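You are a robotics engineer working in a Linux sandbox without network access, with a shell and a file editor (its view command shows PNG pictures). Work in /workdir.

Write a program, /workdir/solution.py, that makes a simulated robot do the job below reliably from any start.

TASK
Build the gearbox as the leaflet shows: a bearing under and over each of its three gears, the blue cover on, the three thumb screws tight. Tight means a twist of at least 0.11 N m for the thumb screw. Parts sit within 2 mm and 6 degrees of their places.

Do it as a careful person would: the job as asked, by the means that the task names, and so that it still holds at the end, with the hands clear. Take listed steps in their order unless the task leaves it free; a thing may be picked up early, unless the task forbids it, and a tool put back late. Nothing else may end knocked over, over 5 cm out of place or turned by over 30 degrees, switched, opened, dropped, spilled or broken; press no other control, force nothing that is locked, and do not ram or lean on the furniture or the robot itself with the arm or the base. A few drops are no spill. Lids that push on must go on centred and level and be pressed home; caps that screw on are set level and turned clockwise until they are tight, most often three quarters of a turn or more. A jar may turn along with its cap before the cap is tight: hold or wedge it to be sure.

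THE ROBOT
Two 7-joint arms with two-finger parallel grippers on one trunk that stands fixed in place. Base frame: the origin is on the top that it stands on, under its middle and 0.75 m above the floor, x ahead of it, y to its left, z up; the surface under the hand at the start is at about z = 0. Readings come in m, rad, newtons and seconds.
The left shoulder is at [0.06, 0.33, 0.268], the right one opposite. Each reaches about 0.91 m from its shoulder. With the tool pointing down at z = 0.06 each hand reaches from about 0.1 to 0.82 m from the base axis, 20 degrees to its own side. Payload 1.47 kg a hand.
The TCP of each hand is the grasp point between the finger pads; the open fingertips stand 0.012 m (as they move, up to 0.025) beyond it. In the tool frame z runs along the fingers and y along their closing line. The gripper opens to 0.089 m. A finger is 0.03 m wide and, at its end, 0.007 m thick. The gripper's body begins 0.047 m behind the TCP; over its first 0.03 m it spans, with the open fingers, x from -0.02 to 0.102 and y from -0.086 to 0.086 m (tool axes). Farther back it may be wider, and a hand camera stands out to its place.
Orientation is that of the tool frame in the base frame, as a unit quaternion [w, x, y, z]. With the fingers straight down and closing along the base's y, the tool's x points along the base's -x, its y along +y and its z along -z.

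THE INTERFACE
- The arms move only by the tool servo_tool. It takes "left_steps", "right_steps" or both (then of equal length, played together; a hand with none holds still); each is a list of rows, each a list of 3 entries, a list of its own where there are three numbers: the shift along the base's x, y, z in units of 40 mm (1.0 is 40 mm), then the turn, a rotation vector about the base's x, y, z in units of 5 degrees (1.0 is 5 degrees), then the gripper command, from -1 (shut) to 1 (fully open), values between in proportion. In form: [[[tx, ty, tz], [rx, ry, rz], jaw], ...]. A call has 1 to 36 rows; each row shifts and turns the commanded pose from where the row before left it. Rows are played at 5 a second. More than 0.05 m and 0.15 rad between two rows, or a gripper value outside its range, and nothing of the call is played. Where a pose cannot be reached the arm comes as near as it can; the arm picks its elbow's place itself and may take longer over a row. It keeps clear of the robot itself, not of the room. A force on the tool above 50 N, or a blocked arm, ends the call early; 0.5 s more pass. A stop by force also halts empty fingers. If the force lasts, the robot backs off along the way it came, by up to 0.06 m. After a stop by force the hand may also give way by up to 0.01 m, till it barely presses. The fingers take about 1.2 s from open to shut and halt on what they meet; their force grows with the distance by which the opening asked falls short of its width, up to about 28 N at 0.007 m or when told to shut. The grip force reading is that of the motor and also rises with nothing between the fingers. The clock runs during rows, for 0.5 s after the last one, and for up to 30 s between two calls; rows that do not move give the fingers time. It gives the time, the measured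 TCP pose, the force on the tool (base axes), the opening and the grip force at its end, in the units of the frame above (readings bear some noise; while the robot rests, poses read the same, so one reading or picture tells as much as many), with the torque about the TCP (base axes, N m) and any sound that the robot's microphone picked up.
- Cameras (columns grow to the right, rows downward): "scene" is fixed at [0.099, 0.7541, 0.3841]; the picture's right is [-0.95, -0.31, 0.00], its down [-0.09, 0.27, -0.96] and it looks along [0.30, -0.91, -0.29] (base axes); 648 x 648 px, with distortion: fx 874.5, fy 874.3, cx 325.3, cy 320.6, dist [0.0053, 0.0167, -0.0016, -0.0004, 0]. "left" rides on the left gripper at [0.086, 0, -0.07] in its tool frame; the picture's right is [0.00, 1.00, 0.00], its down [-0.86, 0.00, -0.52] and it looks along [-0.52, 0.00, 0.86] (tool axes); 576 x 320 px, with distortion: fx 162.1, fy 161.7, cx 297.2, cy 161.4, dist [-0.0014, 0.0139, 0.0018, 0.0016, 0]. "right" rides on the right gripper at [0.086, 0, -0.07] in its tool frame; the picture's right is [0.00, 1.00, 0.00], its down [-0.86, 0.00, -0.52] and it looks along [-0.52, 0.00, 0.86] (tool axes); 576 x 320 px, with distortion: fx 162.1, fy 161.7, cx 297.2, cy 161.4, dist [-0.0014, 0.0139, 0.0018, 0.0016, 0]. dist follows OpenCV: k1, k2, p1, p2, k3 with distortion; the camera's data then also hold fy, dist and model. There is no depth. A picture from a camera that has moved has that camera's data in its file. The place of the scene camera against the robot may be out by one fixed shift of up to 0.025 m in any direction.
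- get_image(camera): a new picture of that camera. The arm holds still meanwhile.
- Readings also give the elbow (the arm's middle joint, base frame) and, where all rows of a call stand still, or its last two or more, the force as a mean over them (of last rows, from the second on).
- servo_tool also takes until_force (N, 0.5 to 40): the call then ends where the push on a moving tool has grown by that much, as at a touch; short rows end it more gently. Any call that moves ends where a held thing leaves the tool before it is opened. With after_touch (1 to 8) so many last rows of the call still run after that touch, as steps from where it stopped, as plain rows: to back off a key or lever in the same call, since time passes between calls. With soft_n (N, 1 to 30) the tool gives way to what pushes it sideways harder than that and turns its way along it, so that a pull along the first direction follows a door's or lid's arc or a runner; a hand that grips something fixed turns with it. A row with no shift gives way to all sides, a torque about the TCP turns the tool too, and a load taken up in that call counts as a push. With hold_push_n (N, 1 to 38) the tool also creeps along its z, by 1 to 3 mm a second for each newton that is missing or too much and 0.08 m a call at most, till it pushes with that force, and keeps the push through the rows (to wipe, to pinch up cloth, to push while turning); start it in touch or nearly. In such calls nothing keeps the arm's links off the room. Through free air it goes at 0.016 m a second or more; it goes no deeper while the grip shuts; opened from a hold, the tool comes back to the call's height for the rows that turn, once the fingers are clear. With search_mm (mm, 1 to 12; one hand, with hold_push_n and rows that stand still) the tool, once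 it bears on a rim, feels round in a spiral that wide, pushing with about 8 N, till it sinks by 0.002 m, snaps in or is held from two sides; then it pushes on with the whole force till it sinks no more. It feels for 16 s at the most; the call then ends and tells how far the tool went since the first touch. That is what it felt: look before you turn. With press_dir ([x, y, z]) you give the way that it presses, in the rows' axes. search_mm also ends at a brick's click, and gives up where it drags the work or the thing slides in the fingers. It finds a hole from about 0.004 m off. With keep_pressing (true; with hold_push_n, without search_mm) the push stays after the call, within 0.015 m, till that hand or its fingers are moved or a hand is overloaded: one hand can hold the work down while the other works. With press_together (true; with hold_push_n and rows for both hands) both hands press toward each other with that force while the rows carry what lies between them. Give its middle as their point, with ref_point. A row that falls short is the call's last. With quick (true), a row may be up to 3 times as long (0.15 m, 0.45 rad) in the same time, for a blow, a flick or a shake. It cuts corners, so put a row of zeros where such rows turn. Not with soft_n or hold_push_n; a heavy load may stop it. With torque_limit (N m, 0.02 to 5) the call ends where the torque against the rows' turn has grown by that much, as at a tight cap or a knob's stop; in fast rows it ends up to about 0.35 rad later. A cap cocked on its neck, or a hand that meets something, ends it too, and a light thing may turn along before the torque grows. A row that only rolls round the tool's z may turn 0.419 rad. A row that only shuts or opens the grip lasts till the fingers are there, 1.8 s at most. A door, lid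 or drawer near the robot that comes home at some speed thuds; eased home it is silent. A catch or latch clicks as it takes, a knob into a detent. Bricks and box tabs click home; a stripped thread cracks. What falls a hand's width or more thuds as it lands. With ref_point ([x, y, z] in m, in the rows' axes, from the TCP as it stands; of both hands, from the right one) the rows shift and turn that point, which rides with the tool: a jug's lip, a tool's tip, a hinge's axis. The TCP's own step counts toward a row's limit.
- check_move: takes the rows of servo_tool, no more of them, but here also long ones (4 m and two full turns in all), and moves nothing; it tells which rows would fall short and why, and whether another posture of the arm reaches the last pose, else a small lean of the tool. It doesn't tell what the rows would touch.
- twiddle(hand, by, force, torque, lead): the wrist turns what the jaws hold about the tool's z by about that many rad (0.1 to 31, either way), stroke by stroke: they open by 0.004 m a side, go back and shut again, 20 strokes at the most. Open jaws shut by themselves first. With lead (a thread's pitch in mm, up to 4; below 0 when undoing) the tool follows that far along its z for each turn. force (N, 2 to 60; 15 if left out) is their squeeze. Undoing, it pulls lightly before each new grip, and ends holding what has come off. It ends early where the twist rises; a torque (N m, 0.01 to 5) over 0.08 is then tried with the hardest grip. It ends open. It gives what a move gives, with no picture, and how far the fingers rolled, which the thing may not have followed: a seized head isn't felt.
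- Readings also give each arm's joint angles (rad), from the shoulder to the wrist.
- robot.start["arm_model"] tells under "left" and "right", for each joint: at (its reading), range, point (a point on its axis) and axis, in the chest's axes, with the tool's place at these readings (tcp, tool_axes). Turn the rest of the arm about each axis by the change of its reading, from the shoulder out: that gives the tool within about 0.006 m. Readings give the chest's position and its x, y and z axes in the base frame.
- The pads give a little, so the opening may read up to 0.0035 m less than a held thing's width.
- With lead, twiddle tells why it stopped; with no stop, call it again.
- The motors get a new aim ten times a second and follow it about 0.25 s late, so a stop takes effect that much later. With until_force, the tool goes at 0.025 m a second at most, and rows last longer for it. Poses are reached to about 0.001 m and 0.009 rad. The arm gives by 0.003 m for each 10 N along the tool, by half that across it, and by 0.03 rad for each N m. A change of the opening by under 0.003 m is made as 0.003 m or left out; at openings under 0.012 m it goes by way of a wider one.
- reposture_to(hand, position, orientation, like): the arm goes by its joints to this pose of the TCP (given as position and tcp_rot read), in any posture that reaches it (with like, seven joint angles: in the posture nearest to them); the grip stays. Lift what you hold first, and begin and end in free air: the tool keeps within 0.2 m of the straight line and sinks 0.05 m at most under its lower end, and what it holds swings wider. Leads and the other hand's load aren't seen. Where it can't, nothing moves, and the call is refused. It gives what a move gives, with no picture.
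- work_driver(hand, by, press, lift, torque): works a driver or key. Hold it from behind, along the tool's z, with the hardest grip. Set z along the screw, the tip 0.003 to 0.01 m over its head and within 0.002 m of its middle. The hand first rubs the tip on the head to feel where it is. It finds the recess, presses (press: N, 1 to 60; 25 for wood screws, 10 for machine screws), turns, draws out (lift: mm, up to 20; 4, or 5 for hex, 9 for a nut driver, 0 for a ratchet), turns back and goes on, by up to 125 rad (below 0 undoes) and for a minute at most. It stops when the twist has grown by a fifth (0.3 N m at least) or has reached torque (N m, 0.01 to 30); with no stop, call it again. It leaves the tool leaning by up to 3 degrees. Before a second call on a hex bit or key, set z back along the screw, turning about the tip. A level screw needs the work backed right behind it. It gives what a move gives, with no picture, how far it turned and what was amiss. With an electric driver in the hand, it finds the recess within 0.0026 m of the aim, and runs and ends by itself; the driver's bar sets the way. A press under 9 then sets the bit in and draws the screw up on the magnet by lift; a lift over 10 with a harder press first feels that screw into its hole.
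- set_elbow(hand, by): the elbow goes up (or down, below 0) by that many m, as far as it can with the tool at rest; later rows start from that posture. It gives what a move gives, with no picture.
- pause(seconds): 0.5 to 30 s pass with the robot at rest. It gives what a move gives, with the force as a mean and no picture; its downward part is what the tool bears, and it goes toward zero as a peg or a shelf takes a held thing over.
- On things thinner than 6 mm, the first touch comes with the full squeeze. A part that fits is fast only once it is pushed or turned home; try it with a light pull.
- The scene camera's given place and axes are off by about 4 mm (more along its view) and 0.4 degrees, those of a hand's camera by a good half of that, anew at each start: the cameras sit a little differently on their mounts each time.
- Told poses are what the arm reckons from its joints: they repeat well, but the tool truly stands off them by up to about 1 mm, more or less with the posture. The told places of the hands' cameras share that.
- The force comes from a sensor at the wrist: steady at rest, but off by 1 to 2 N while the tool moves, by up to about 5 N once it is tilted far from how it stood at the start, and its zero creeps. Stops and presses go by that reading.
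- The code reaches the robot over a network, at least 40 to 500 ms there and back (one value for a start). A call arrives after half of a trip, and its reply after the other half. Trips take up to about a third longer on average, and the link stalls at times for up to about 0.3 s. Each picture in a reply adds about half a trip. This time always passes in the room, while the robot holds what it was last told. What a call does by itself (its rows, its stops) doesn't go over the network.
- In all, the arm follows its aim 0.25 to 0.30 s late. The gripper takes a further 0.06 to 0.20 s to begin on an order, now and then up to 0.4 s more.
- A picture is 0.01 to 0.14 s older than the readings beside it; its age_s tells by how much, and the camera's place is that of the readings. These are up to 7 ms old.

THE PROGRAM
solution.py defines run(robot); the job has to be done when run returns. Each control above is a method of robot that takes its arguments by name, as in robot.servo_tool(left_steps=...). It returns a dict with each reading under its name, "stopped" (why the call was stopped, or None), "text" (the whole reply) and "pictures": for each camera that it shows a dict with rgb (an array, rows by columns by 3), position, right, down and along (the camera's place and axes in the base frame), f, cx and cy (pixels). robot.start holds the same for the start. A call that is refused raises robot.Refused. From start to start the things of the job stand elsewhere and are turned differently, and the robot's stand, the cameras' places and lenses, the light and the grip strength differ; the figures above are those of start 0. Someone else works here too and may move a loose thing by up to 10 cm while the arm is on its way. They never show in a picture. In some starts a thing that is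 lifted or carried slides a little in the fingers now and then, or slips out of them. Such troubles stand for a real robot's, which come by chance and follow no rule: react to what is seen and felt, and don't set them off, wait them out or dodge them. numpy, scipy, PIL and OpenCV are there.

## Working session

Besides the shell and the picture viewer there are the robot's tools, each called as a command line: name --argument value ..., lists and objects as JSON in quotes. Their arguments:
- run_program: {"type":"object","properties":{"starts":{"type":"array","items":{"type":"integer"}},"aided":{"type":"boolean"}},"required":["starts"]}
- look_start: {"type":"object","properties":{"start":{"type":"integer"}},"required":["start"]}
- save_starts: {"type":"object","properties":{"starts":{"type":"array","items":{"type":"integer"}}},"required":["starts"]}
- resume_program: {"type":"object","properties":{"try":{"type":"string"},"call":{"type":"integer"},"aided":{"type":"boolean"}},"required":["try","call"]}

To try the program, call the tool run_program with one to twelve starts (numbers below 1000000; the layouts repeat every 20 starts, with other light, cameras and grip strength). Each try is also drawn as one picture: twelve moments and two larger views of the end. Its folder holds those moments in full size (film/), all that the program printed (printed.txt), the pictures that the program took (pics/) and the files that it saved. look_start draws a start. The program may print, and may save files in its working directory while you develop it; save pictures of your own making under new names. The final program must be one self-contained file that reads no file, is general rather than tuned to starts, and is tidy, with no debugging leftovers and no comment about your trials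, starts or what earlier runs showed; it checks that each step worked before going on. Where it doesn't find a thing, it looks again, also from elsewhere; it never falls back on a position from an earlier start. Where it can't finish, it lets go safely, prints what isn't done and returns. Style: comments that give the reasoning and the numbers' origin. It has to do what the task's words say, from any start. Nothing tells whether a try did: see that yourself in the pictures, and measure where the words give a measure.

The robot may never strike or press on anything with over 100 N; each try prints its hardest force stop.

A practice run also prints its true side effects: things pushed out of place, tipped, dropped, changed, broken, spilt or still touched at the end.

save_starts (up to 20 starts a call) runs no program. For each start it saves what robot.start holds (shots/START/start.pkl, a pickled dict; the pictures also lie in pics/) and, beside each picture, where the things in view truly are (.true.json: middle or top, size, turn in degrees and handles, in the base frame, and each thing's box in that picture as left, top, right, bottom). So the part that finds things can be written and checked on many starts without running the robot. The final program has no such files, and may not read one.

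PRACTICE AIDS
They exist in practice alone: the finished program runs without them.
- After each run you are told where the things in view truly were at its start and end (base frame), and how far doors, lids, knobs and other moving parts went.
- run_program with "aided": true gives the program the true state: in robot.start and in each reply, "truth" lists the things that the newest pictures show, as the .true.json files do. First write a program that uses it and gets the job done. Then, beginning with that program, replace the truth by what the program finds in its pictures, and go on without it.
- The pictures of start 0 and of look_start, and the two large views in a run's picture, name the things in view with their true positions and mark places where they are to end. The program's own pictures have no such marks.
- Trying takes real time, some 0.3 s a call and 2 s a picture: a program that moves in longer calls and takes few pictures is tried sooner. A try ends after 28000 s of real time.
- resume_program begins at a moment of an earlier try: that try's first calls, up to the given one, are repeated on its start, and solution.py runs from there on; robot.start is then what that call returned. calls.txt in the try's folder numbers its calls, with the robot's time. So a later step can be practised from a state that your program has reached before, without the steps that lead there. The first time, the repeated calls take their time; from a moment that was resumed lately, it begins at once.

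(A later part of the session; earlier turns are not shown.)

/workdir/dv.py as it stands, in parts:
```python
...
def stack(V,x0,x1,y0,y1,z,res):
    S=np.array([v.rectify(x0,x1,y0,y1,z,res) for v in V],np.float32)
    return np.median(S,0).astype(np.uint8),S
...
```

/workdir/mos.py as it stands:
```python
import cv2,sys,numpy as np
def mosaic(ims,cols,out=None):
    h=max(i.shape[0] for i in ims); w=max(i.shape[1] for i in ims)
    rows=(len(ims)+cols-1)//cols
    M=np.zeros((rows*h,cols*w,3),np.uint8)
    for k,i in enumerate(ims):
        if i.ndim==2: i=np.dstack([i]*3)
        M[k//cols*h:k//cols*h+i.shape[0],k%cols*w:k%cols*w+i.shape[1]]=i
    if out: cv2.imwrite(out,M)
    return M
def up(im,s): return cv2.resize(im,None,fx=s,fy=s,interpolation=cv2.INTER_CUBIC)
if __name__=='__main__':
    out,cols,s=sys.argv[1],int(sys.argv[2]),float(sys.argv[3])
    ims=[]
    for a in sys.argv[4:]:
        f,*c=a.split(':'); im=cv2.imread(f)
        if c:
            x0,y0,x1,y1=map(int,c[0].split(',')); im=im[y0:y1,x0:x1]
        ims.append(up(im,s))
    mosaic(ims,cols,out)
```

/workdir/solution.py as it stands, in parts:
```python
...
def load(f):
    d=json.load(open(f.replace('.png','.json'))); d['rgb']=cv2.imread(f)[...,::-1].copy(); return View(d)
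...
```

View /workdir/view/a.png

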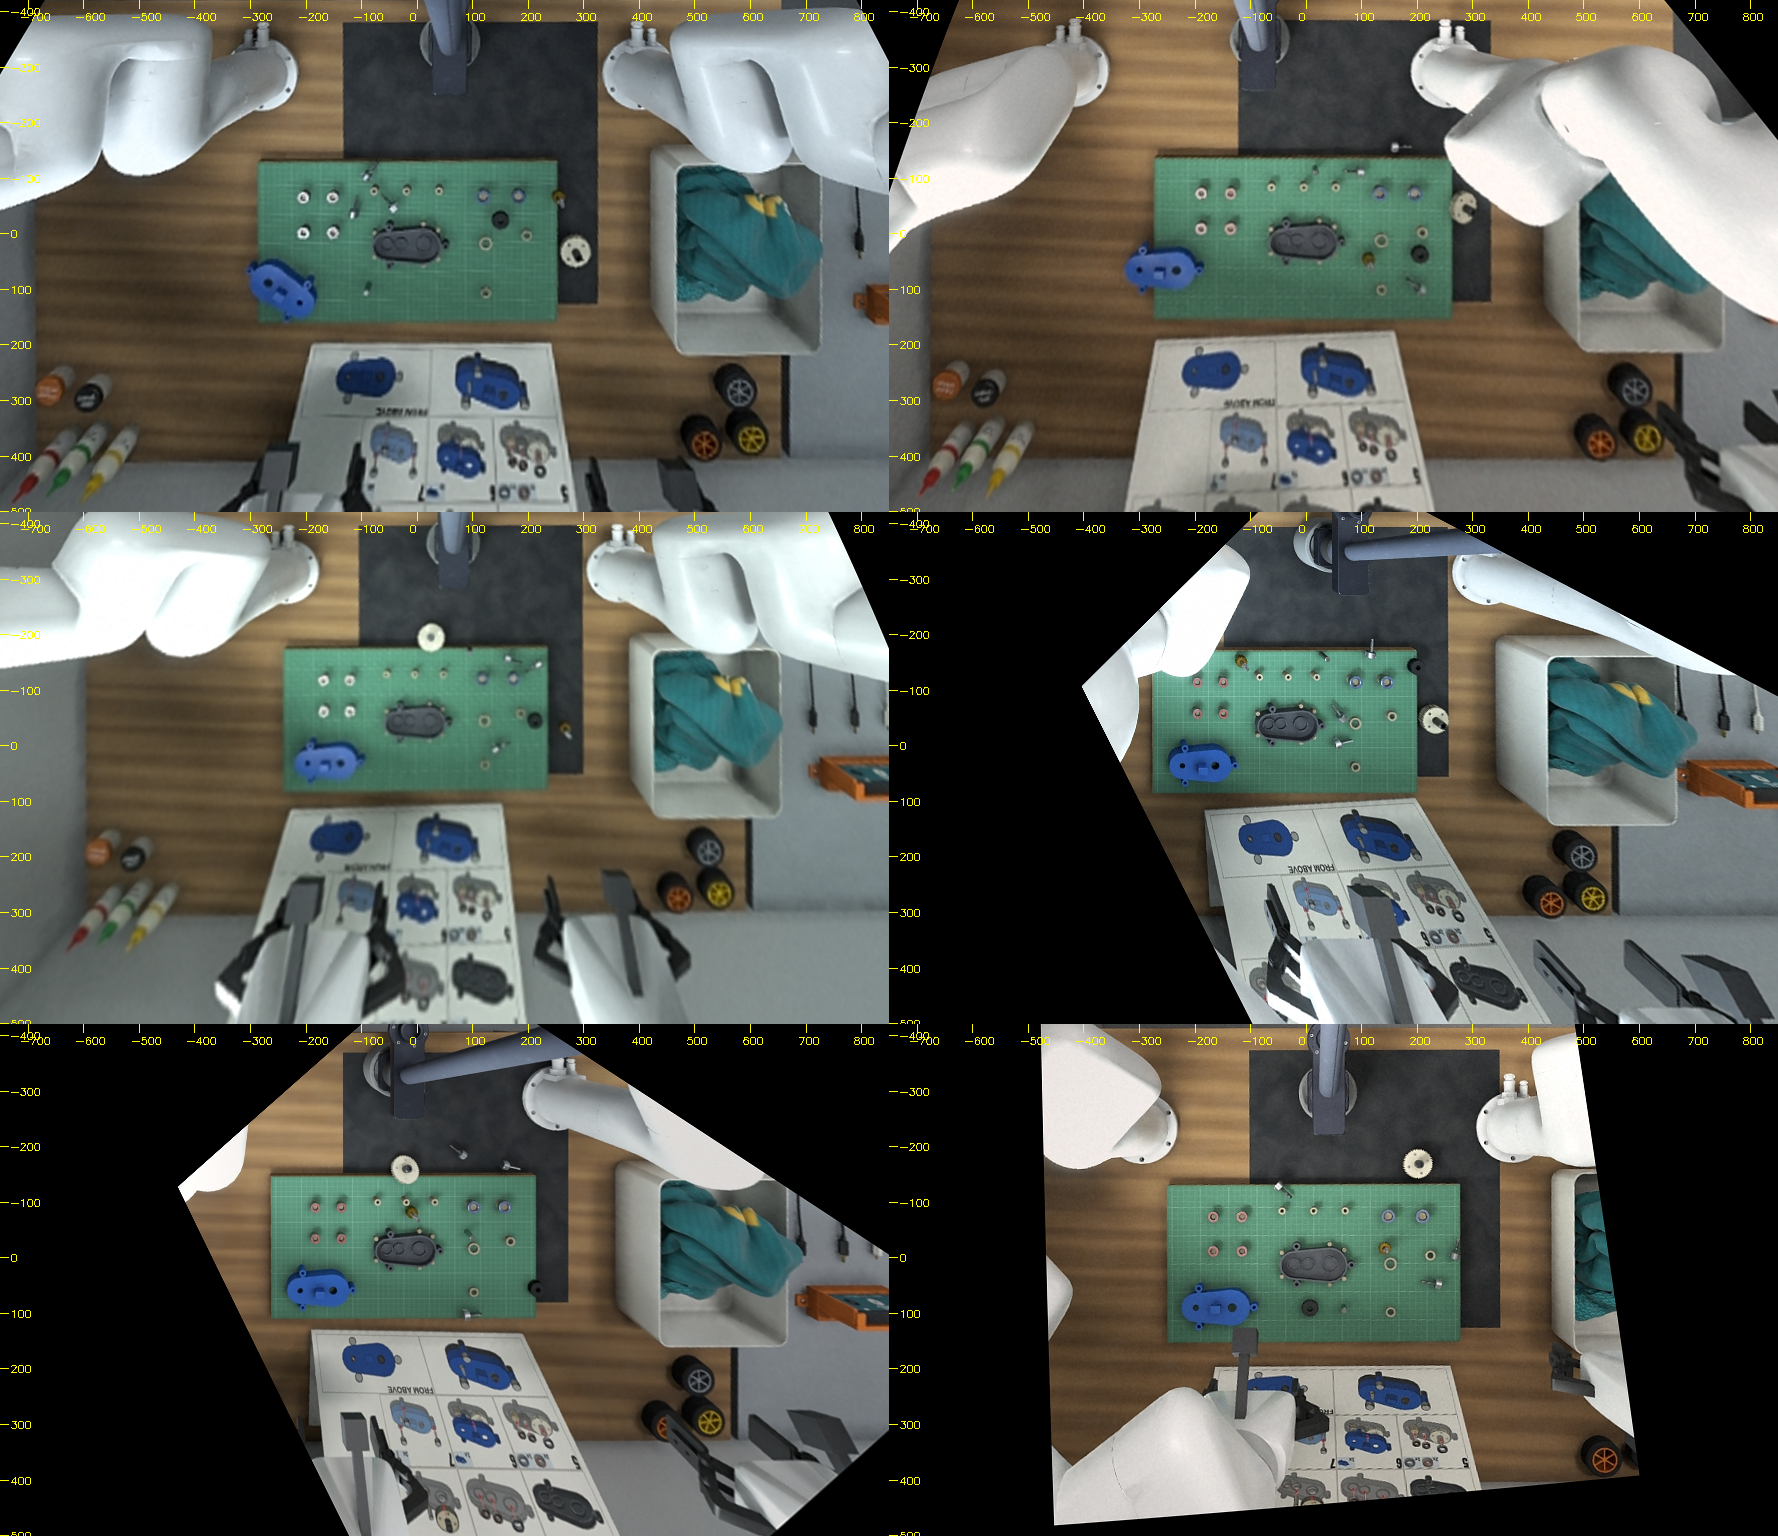

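```bash
mkdir -p /workdir/src; cd /workdir
cat > src/10_geometry.py <<'E'
"""Builds the gearbox in the order of its leaflet.

The cutting mat on the parts board carries a 10 mm grid.  Every hand picture is registered to
that grid, so the camera, the hand and the parts are all known in one frame, the board's, free
of the errors of the camera mount and of the arm.  Parts are found by fitting their outlines
to several pictures.  They are put in by feel, and each is checked in place before the next.

Lengths are in mm and angles in degrees.  The board's frame has its origin under the board's
middle at table level, x toward the leaflet, y to the robot's left and z up.
"""
import itertools
import re

import cv2
import numpy as np
from scipy import ndimage
from scipy.spatial.transform import Rotation

X, Y, Z = np.eye(3)
HAND_DOWN = np.diag([-1.0, 1.0, -1.0])  # fingers down, closing along y, camera toward -x


class Setback(Exception):
    """An attempt did not work out; the step may be tried again."""


class Stuck(Exception):
    """The job cannot be carried on."""


# ------------------------------------------------------------------------------- geometry

def unit(v):
    return v / np.maximum(np.linalg.norm(v, axis=-1, keepdims=True), 1e-9)


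def turn(axis, degrees):
    return Rotation.from_rotvec(np.multiply.outer(np.radians(degrees), axis)).as_matrix()


def rotation_vector(R):
    return Rotation.from_matrix(R).as_rotvec()


def angle_between(a, b):
    return np.degrees(np.arccos(np.clip(unit(a) @ unit(b), -1, 1)))


def swing(a, b):
    """The shortest rotation that takes direction a to direction b."""
    normal = np.cross(a, b)
    if np.linalg.norm(normal) < 1e-6:
        normal = np.cross(a, X if abs(a[0]) < 0.9 else Y)
    return turn(unit(normal), angle_between(a, b))


def wrap(degrees):
    return (degrees + 180) % 360 - 180


def bearing_of(v):
    return np.degrees(np.arctan2(v[1], v[0]))


def on_circle(degrees):
    a = np.radians(degrees)
    return np.stack([np.cos(a), np.sin(a), 0 * a], -1)


class Pose:
    """A frame's origin p and axes R (as columns).  Calling it maps points out of the frame."""

    def __init__(self, p=(0, 0, 0), R=None):
        self.p = np.array(p, float)
        self.R = np.eye(3) if R is None else np.array(R, float)

    def __call__(self, points):
        return np.asarray(points) @ self.R.T + self.p

    def __matmul__(self, other):
        return Pose(self(other.p), self.R @ other.R)

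    def inverse(self):
        return Pose(-self.p @ self.R, self.R.T)

    def moved(self, by):
        return Pose(self.p + by, self.R)

    def nudged(self, step):
        """Shifted by step[:3] and turned about its origin by step[3:] (radians)."""
        return Pose(self.p + step[:3], Rotation.from_rotvec(step[3:]).as_matrix() @ self.R)

    def step_from(self, other):
        return np.r_[self.p - other.p, rotation_vector(self.R @ other.R.T)]

    @property
    def axis(self):
        return self.R[:, 2]


def stiffness(shift, tilt, axes=np.eye(3)):
    """Information matrix of a pose known to so many mm and degrees along and about `axes`."""
    sigma = np.r_[np.broadcast_to(shift, 3), np.radians(np.broadcast_to(tilt, 3))]
    frame = np.kron(np.eye(2), axes)
    return frame @ np.diag(sigma ** -2.0) @ frame.T


def robust_step(J, miss, weight, prior, off_prior, scale):
    """Least squares step for J @ step = miss in which misses beyond `scale` count for little."""
    step = np.zeros(6)
    for softness in (3, 2, 1.4, 1, 1):
        w = weight / (1 + ((miss - J @ step) / (scale * softness)) ** 2) ** 2
        step = np.linalg.solve((J.T * w) @ J + prior, (J.T * w) @ miss - prior @ off_prior)
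    return step


def peak_offset(left, middle, right):
    """Where a parabola through three samples peaks, in samples from the middle one."""
    return np.clip(0.5 * (left - right) / np.minimum(left - 2 * middle + right, -1e-9), -1, 1)

E
cat > src/20_shapes.py <<'E'

# --------------------------------------------------------------- the kit and the gripper
# All sizes are those of the kit itself, measured against the mat's grid.

MAT = 16.0                               # height of the board's top
BOARD_HALF = np.array([140.0, 260.0])
DIFF_SEAT, IDLER_SEAT, TOP_SEAT = (0, 28), (0, -11), (0, -35)
BOSSES = [(0, 66), (-33, -30), (33, -30)]
FLOOR, POCKET_RIM, WALL_RIM = 19.0, 23.0, 29.0
SMALL_POSTS = [(-25, -125), (-85, -125), (-25, -175), (-85, -175)]
LARGE_POSTS = [(-85, 130), (-85, 190)]
POST_TOP = 24.0                          # where a bearing rests on its post
# What else is fixed to the board, as x, y, radius, top: the pegs round the housing, three
# sleeves, three rings, and the posts with their pins.
FIXTURES = ([(s * x, y, 4, 24) for s in (-1, 1) for x, y in ((35.6, 28), (25.3, 53), (21, -56))]
            + [(-90, y, 6.5, 30) for y in (-55, 0, 55)]
            + [(0, 135, 11.5, 21), (85, 135, 9, 21), (-15, 205, 9, 23)]
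            + [(x, y, 7.5, 27) for x, y in SMALL_POSTS] + [(x, y, 10, 27) for x, y in LARGE_POSTS])


class Turned:
    """A part that is round about its z axis, with its origin at the middle of its lower end.

    steps are its cylinders (radius, from, to); rings are further circles on its end faces
    (radius, height, +1 if facing up).
    """

    def __init__(self, name, steps, rings=()):
        self.name, self.steps = name, np.array(steps, float)
        self.length, self.radius = self.steps[:, 2].max(), self.steps[:, 0].max()
        self.middle = Z * self.length / 2
        circles = [(r, h, 0) for r, *ends in steps for h in ends] + list(rings)
        rows = []
        for r, h, facing in circles:
            count = 2 * max(4, int(np.pi * r / 2.2))
            rows += [(r, a, h, facing) for a in (np.arange(count) + 0.5) * 2 * np.pi / count]
        self.circle_count = len(rows)
        for r, low, high in steps:
            heights = np.linspace(low + 1, high - 1, max(2, int((high - low) / 2.2)))
            rows += [(r, side, h, 0) for side in (-1, 1) for h in heights]
        self.marks = np.array(rows).T
        self.skin = np.concatenate([on_circle(np.arange(0, 360, 90 / np.ceil(r / 2))) * r + Z * h
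                                    for r, low, high in steps
                                    for h in np.linspace(low, high, int((high - low) / 4) + 2)])

    def outline(self, p, R, eye):
        """Edge points, their tangents and whether `eye` sees them, for a stack of poses."""
        r, a, h, facing = self.marks
        axis = R[:, :, 2]
        eye_h = np.sum((eye - p) * axis, 1)[:, None]
        across = eye - p - eye_h * axis
        eye_r = np.linalg.norm(across, axis=1)[:, None] + 1e-6
        frame = np.stack([unit(across), np.cross(axis, unit(across)), axis], 1)
        flank = np.arange(len(r)) >= self.circle_count
        a = np.where(flank, a * np.arccos(np.minimum(r / eye_r, 1)), a)
        x, y = r * np.cos(a), r * np.sin(a)
        seen = (facing * (eye_h - h) >= 0) & (~flank | (eye_r > r))
        dx, dy, dh = eye_r - x, -y, eye_h - h + 1e-6
        square = dx * dx + dy * dy + 1e-9
        nearest = -(x * dx + y * dy) / square
        for radius, low, high in self.steps + (-0.15, 0.15, -0.15):
            # The line of sight is inside this cylinder from `enter` to `leave`.
            half = np.sqrt(np.maximum(nearest ** 2 - (x * x + y * y - radius ** 2) / square, 0))
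            ends = (low - h) / dh, (high - h) / dh
            enter = np.maximum(np.maximum(nearest - half, np.minimum(*ends)), 0)
            leave = np.minimum(nearest + half, np.maximum(*ends))
            seen &= leave <= enter
        tangent = np.where(flank[:, None], Z, np.stack([-np.sin(a), np.cos(a), 0 * a], -1))
        return np.stack([x, y, h + 0 * x], -1) @ frame + p[:, None], tangent @ frame, seen


class Casing:
    """A half of the housing: flat loops of edges that face up, in its own frame."""

    def __init__(self, name, loops, skin, middle):
        self.name, self.skin, self.middle = name, skin, np.array(middle, float)
        points, tangents = [], []
        for loop in loops:
            for a, b in zip(loop, np.roll(loop, -1, 0)):
                count = max(1, round(np.linalg.norm(b - a) / 2.5))
                points += [a + (b - a) * (i + 0.5) / count for i in range(count)]
                tangents += [unit(b - a)] * count
        self.points, self.tangents = np.array(points), np.array(tangents)

    def outline(self, p, R, eye):
        points = self.points @ R.transpose(0, 2, 1) + p[:, None]
        seen = np.sum((eye - points) * R[:, None, :, 2], -1) > 0
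        return points, self.tangents @ R.transpose(0, 2, 1), seen


def ring(x, y, radius, z):
    """A polygon whose sides touch the circle, so that their middles lie on it."""
    count = max(10, int(radius * 2.5))
    return on_circle(np.arange(count) * 360 / count) * radius / np.cos(np.pi / count) + (x, y, z)


def wall(inset, z):
    """The housing's outline: two twelve-sided ends round the outer gears."""
    half = on_circle(np.arange(0, 181, 30))
    return np.r_[half * (30.5 - inset) + (*DIFF_SEAT, z), -half * (24.5 - inset) + (*TOP_SEAT, z)]


def filled(loop, spacing=3.0):
    """A loop's corners and a lattice of points inside it."""
    low, high = loop.min(0), loop.max(0)
    contour = loop[:, :2].astype(np.float32)
    lattice = itertools.product(*(np.arange(low[i], high[i] + 1, spacing) for i in (0, 1)))
    inside = [(*q, low[2]) for q in lattice if cv2.pointPolygonTest(contour, q, False) >= 0]
    return np.r_[loop, np.reshape(inside, (-1, 3))]


SMALL_BEARING = Turned("small bearing", [(9.5, 0, 7)],
                       [(r, h, f) for r in (5, 6.6, 8) for h, f in ((0, -1), (7, 1))])
LARGE_BEARING = Turned("large bearing", [(12, 0, 7)],
                       [(r, h, f) for r in (7.5, 9.1, 10.4) for h, f in ((0, -1), (7, 1))])
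IDLER_SHAFT = Turned("idler shaft", [(4.8, 0, 24)])
IDLER_GEAR = Turned("idler gear", [(14.5, 0, 10)], [(5.1, 0, -1), (5.1, 10, 1)])
DIFF_GEAR = Turned("differential gear", [(7.3, 0, 7), (24.5, 7, 17), (7.3, 17, 33)])
TOP_SHAFT = Turned("top shaft", [(4.8, 0, 7), (10.5, 7, 17), (4.8, 17, 28), (3.2, 28, 44)])
SCREW = Turned("thumb screw", [(2, 0, 26), (8, 26, 36)])

LOWER_HALF = Casing(
    "lower half",
    [wall(0, WALL_RIM), wall(2.5, WALL_RIM)]
    + [ring(*b, r, z) for b in BOSSES for r, z in ((6.25, WALL_RIM), (2.5, WALL_RIM - 0.8))],
    np.concatenate([filled(wall(0, WALL_RIM))]), (0, 6, WALL_RIM))
E
cat > src/30_vision.py <<'E'

# --------------------------------------------------------------------------------- vision

def greenish(rgb):
    """Where a picture shows the mat.  Ratios of the colours do not change with the light."""
    r, g, b = np.log(cv2.GaussianBlur(rgb.astype(np.float32), (0, 0), 0.8) + 4).transpose(2, 0, 1)
    return (g - r > 0.12) & (g - b > 0.04) & (g - b < 1.1 * (g - r))


def sample(image, uv):
    """The image's values at any array of pixel places; 0 outside it."""
    flat = uv.reshape(-1, 2).astype(np.float32)
    rows = np.concatenate([flat, np.zeros((-len(flat) % 1024, 2), np.float32)]).reshape(-1, 1024, 2)
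    if not len(rows):
        return np.zeros(uv.shape[:-1] + image.shape[2:], image.dtype)
    values = cv2.remap(image, rows, None, cv2.INTER_LINEAR)
    return values.reshape(-1, *image.shape[2:])[:len(flat)].reshape(uv.shape[:-1] + image.shape[2:])


def told_camera(picture):
    """The camera's pose in the base frame, as the robot tells it."""
    axes = np.array([picture["right"], picture["down"], picture["along"]]).T
    return Pose(np.multiply(picture["position"], 1000), Rotation.from_matrix(axes).as_matrix())


class View:
    """A picture, the pose of its camera, and the maps that are worked out from it."""

    def __init__(self, picture, pose):
        self.rgb, self.pose = picture["rgb"], pose
        self.focal = np.array([picture["f"], picture.get("fy", picture["f"])])
        self.centre = np.array([picture["cx"], picture["cy"]])
        self.lens = np.array(picture.get("dist", np.zeros(5)), float)
        self.free = np.zeros(self.rgb.shape[:2], np.float32)  # 1 where nothing is in the way
        self.free[3:-3, 3:-3] = 1
        self.registered = False
        # In the logarithm an edge is as strong in shade as in light; 25 keeps grain in the
        # darkest parts from counting as edges.
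        tone = np.log(self.rgb.astype(np.float32) + 25)
        self.tone = cv2.GaussianBlur(tone, (0, 0), 0.6)
        self.slopes = [cv2.Scharr(self.tone, -1, dx, 1 - dx, scale=1 / 32) for dx in (1, 0)]
        gx, gy = self.slopes
        xx, yy, xy = (cv2.GaussianBlur(np.mean(m, 2), (0, 0), 0.7) for m in (gx * gx, gy * gy, gx * gy))
        self.faint = max(0.03, 2.5 * float(np.sqrt(np.median(xx + yy))))
        # Edge directions as doubled angles: length 1 on a clear edge and 0 on an even surface.
        self.edges = np.dstack([xx - yy, 2 * xy]) / (xx + yy + self.faint ** 2)[..., None]
        self.busy = (xx + yy) / (xx + yy + (2 * self.faint) ** 2)

    def project(self, points):
        q = (np.asarray(points) - self.pose.p) @ self.pose.R
        depth = np.maximum(q[..., 2], 1e-3)
        x, y = np.clip(q[..., 0] / depth, -4, 4), np.clip(q[..., 1] / depth, -4, 4)
        k1, k2, p1, p2, k3 = self.lens
        r2 = x * x + y * y
        gain = 1 + r2 * (k1 + r2 * (k2 + r2 * k3))
        bent = np.stack([x * gain + 2 * p1 * x * y + p2 * (r2 + 2 * x * x),
                         y * gain + 2 * p2 * x * y + p1 * (r2 + 2 * y * y)], -1)
        return np.where((r2 < 6)[..., None], bent * self.focal + self.centre, -100)

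    def sees(self, points):
        return sample(self.free, self.project(points)) > 0.99

    def hide(self, points, margin=2):
        """Marks what lies behind a convex thing as not seen."""
        uv = self.project(points)
        uv = uv[uv[:, 0] != -100]
        if len(uv) > 2:
            hull = cv2.convexHull(np.round(uv).astype(np.int32))
            cv2.fillConvexPoly(self.free, hull, 0)
            cv2.polylines(self.free, [hull], True, 0, 2 * margin + 1)

    def grid_lines(self, reach):
        """Each visible 10 mm piece of a grid line: its axis, its true place, where it appears."""
        xs, ys = (np.arange(-h, h + 0.1, 0.5) for h in BOARD_HALF)
        uv = self.project(np.stack(np.broadcast_arrays(xs[:, None], ys, MAT), -1)).astype(np.float32)
        mat = cv2.erode(greenish(self.rgb) * self.free, np.ones((3, 3)))
        grey = np.log(self.rgb.astype(np.float32).mean(2) + 4)
        grey, mat = cv2.remap(grey, uv, None, cv2.INTER_CUBIC), cv2.remap(mat, uv, None, cv2.INTER_LINEAR)
        found, n = [], round(reach * 2)
        for axis, (image, clear) in enumerate(((grey, mat > 0.9), (grey.T, mat.T > 0.9))):
            cells = (len(image), -1, 20)
            profile = image[:, :-1].reshape(cells)[:, :, 3:18].mean(2)
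            ridge = (ndimage.gaussian_filter1d(profile, 1.3, 0) - ndimage.gaussian_filter1d(profile, 3, 0))
            lines = np.arange(20, len(image) - 19, 20)[:, None]
            window = ridge[lines + np.arange(-n, n + 1)]
            best = window.argmax(1)
            good = clear[:, :-1].reshape(cells).all(2)[lines + np.arange(-8, 9)].all(1)
            i, j = np.nonzero(good & (best > 0) & (best < 2 * n) & (window.max(1) > 0.003))
            k = best[i, j]
            place = lines[i, 0] / 2 - BOARD_HALF[axis]
            appears = np.full((len(i), 3), MAT)
            appears[:, axis] = place + (k - n + peak_offset(*(window[i, k + d, j] for d in (-1, 0, 1)))) / 2
            appears[:, 1 - axis] = j * 10 + 5 - BOARD_HALF[1 - axis]
            found.append((np.full(len(i), axis), place, appears, window[i, k, j]))
        return [np.concatenate(column) for column in zip(*found)]

    def register(self, doubt=1.5, reaches=(3.5, 2)):
        """Corrects the camera's pose, known to `doubt` mm, so that the grid lines fall in place."""
        expected = self.pose
        prior = stiffness(doubt, doubt / 6)
        for reach in reaches:
            axis, place, appears, _ = self.grid_lines(reach)
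            if len(axis) == 0 or min(np.sum(axis == 0), np.sum(axis == 1)) < 30:
                self.pose = expected
                return False
            across, ray, row = np.eye(3)[axis], appears - self.pose.p, np.arange(len(axis))
            pixel = 1 / np.linalg.norm(self.project(appears + across) - self.project(appears), axis=1)
            sigma = np.hypot(0.2 * pixel, 0.15)
            slide = across - Z * (ray[row, axis] / ray[:, 2])[:, None]
            J = np.hstack([slide, np.cross(ray, slide)]) / sigma[:, None]
            miss = (place - appears[row, axis]) / sigma
            step = robust_step(J, miss, 0.2, prior, self.pose.step_from(expected), max(2, 1.2 * reach))
            self.pose = self.pose.nudged(step)
        self.registered = bool(np.median(abs(miss - J @ step)) < 1.2)
        if not self.registered:
            self.pose = expected
        return self.registered

    def grid_slip(self):
        """By how many mm the grid is taken for a neighbouring line: every fifth line is bolder."""
        axis, place, _, strength = self.grid_lines(2)
        slip = np.zeros(3)
        for a in (0, 1):
            groups = [strength[(axis == a) & ((place - d) % 50 == 0)] for d in range(-20, 21, 10)]
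            slip[a] = 10 * np.argmax([g.mean() if len(g) else 0 for g in groups]) - 20
        return slip

    def outline(self, shape, p, R):
        """A shape's edge points, their pixels, their normals in the picture, and which show."""
        points, tangents, seen = shape.outline(p, R, self.pose.p)
        uv = self.project(points)
        along = self.project(points + 0.3 * tangents) - uv
        normals = unit(np.stack([-along[..., 1], along[..., 0]], -1))
        return points, uv, normals, seen


def doubled(normals):
    x, y = normals[..., 0], normals[..., 1]
    return np.stack([x * x - y * y, 2 * x * y], -1)


def agreement(shape, pose, views):
    """How well the pictures' edges follow the outline: 0 by chance, toward 1 on the part."""
    total = count = 0
    for view in views:
        _, uv, normals, seen = view.outline(shape, pose.p[None], pose.R[None])
        seen &= sample(view.free, uv) > 0.99
        total += np.sum(sample(view.edges, uv[seen]) * doubled(normals[seen]))
        count += seen.sum()
    return float(total / max(count, 30))


def fit(shape, pose, views, prior, reaches=(3.5, 2.5, 1.5, 1.5)):
    """Draws a shape's outline onto the nearest edges; `prior` ties it to the given pose."""
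    pivot = Pose(shape.middle)
    now = first = pose @ pivot
    for reach in reaches:
        pose = now @ pivot.inverse()
        offsets = np.arange(-reach - 0.5, reach + 0.6, 0.5)
        J, miss, weight = [np.zeros((0, 6))], [np.zeros(0)], [np.zeros(0)]
        for view in views:
            points, uv, normals, seen = view.outline(shape, pose.p[None], pose.R[None])
            seen &= sample(view.free, uv) > 0.99
            points, uv, normals = points[seen], uv[seen], normals[seen]
            probes = uv[:, None] + normals[:, None] * offsets[:, None]
            gx, gy = (sample(g, probes) for g in view.slopes)
            nx, ny = normals.T[..., None, None]
            across, along = np.mean((gx * nx + gy * ny) ** 2, 2), np.mean((gx * ny - gy * nx) ** 2, 2)
            slope = np.sqrt(across)
            peaks = (slope[:, 1:-1] >= slope[:, :-2]) & (slope[:, 1:-1] >= slope[:, 2:])
            clear = np.maximum(across - along, 0) / (across + along + view.faint ** 2)
            merit = peaks * (clear * slope ** 0.3 * np.exp(-0.7 * (offsets / reach) ** 2))[:, 1:-1]
            row, k = np.arange(len(uv)), merit.argmax(1) + 1
            miss.append(offsets[k] + 0.5 * peak_offset(*(slope[row, k + d] for d in (-1, 0, 1))))
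            weight.append(clear[row, k] * peaks[row, k - 1])
            pull = np.stack([np.sum((view.project(points + 0.1 * e) - uv) * normals, 1) for e in np.eye(3)], 1)
            J.append(np.hstack([pull, np.cross(points - now.p, pull)]) * 10)
        now = now.nudged(robust_step(np.vstack(J), np.concatenate(miss), np.concatenate(weight),
                                     prior, now.step_from(first), 0.4 + 0.4 * reach))
    return now @ pivot.inverse()
E
cat > dev.py <<'E'
import glob,pickle,json,time
for _f in sorted(glob.glob('/workdir/src/*.py')): exec(compile(open(_f).read(),_f,'exec'))
from mos import mosaic, up
np.set_printoptions(suppress=True,precision=2,linewidth=200)
def show(ims,cols,out='view/a.png'): mosaic([np.ascontiguousarray(i[...,::-1]) if i.ndim==3 else i for i in ims],cols,out)
def overlay(v,items,centre=None,half=38,s=4,gamma=0.8):
    c=v.project(centre if centre is not None else items[0][1](items[0][0].middle)); c0=np.round(c).astype(int)
    im=up(cv2.getRectSubPix(v.rgb,(2*half+1,2*half+1),(float(c0[0]),float(c0[1]))),s)
    im=(255*(im/255.)**gamma).astype(np.uint8)
    for sh,pose in items:
        _,uv,n,seen=v.outline(sh,pose.p[None],pose.R[None]); seen&=sample(v.free,uv)>0.99
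        for q in uv[seen]:
            x,y=((q-c0+half+0.5)*s-0.5); cv2.circle(im,(int(round(x)),int(round(y))),1,(255,0,255),-1)
    return im
def oldviews(run,board=(350,-75,0)):
    out=[]
    for l in pickle.load(open(f'runs/{run}/log.pkl','rb')):
        if l['cam']=='scene': continue
        v=View(l['pic'],Pose(board).inverse()@told_camera(l['pic'])); v.free[185:]=0; v.register(); v.tag=l['tag']; out.append(v)
    return out
def truth(s):
    T={}
    for c in ['scene','left','right']:
        for t in json.load(open(f'shots/{s%20}/pics/000_{c}.true.json'))['things']: T[(t['name'],tuple(t['centre']))]=t
    return list(T.values())
def board_of(s):
    c=[t for t in truth(s) if t['name']=='lower gearbox half'][0]['centre']; return np.array([c[0],c[1]-0.006,0])*1e3
E
python3 - <<'E'
from dev import *
t=time.time(); V=oldviews('005_start0'); print(time.time()-t,[v.registered for v in V])
B=np.array([350,-75,0])
def P(sh,c,ax): R=swing(Z,unit(np.array(ax,float))); return Pose(np.array(c)-B-R@sh.middle,R)
I={'diff':(DIFF_GEAR,P(DIFF_GEAR,(188,-126,18),(-.36,0,.93))),'idler':(IDLER_GEAR,P(IDLER_GEAR,(176,89,5),Z)),'top':(TOP_SHAFT,P(TOP_SHAFT,(258,207,22),Z)),'screw':(SCREW,P(SCREW,(302,134,24),(-.92,.39,0))),'shaft':(IDLER_SHAFT,P(IDLER_SHAFT,(446,173,28),Z))}
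ims=[]
for k,(sh,p) in I.items():
    vs=[v for v in V if v.tag==k]; t=time.time()
    q=fit(sh,p,vs,stiffness(5,10)); print(k,q(sh.middle)+B,q.axis,agreement(sh,p,vs),agreement(sh,q,vs),time.time()-t)
    ims+=[overlay(v,[(sh,q)]) for v in vs]
show(ims,6)
E
```

```text
2.922656297683716 [True, True, True, True, True, True, True, True, True, True, True, True, True, True, False, False, True, True, True, True, True, True, True, True, True]
diff [ 187.53 -125.81   17.67] [-0.33  0.    0.94] 0.5671974588457289 0.5518698571750782 0.02347111701965332
idler [175.94  89.13   5.5 ] [-0.   -0.03  1.  ] 0.21658784239234433 0.22457748849866851 0.012595176696777344
top [257.23 207.09  22.15] [-0.03 -0.01  1.  ] 0.3811686027557981 0.418839180066125 0.020708560943603516
screw [302.59 133.74  22.77] [-0.92  0.39  0.  ] 0.42005790061056064 0.46823209662551823 0.012799739837646484
shaft [445.97 172.98  27.78] [-0.02 -0.    1.  ] 0.6092402553586663 0.6060631201057002 0.010961771011352539
```

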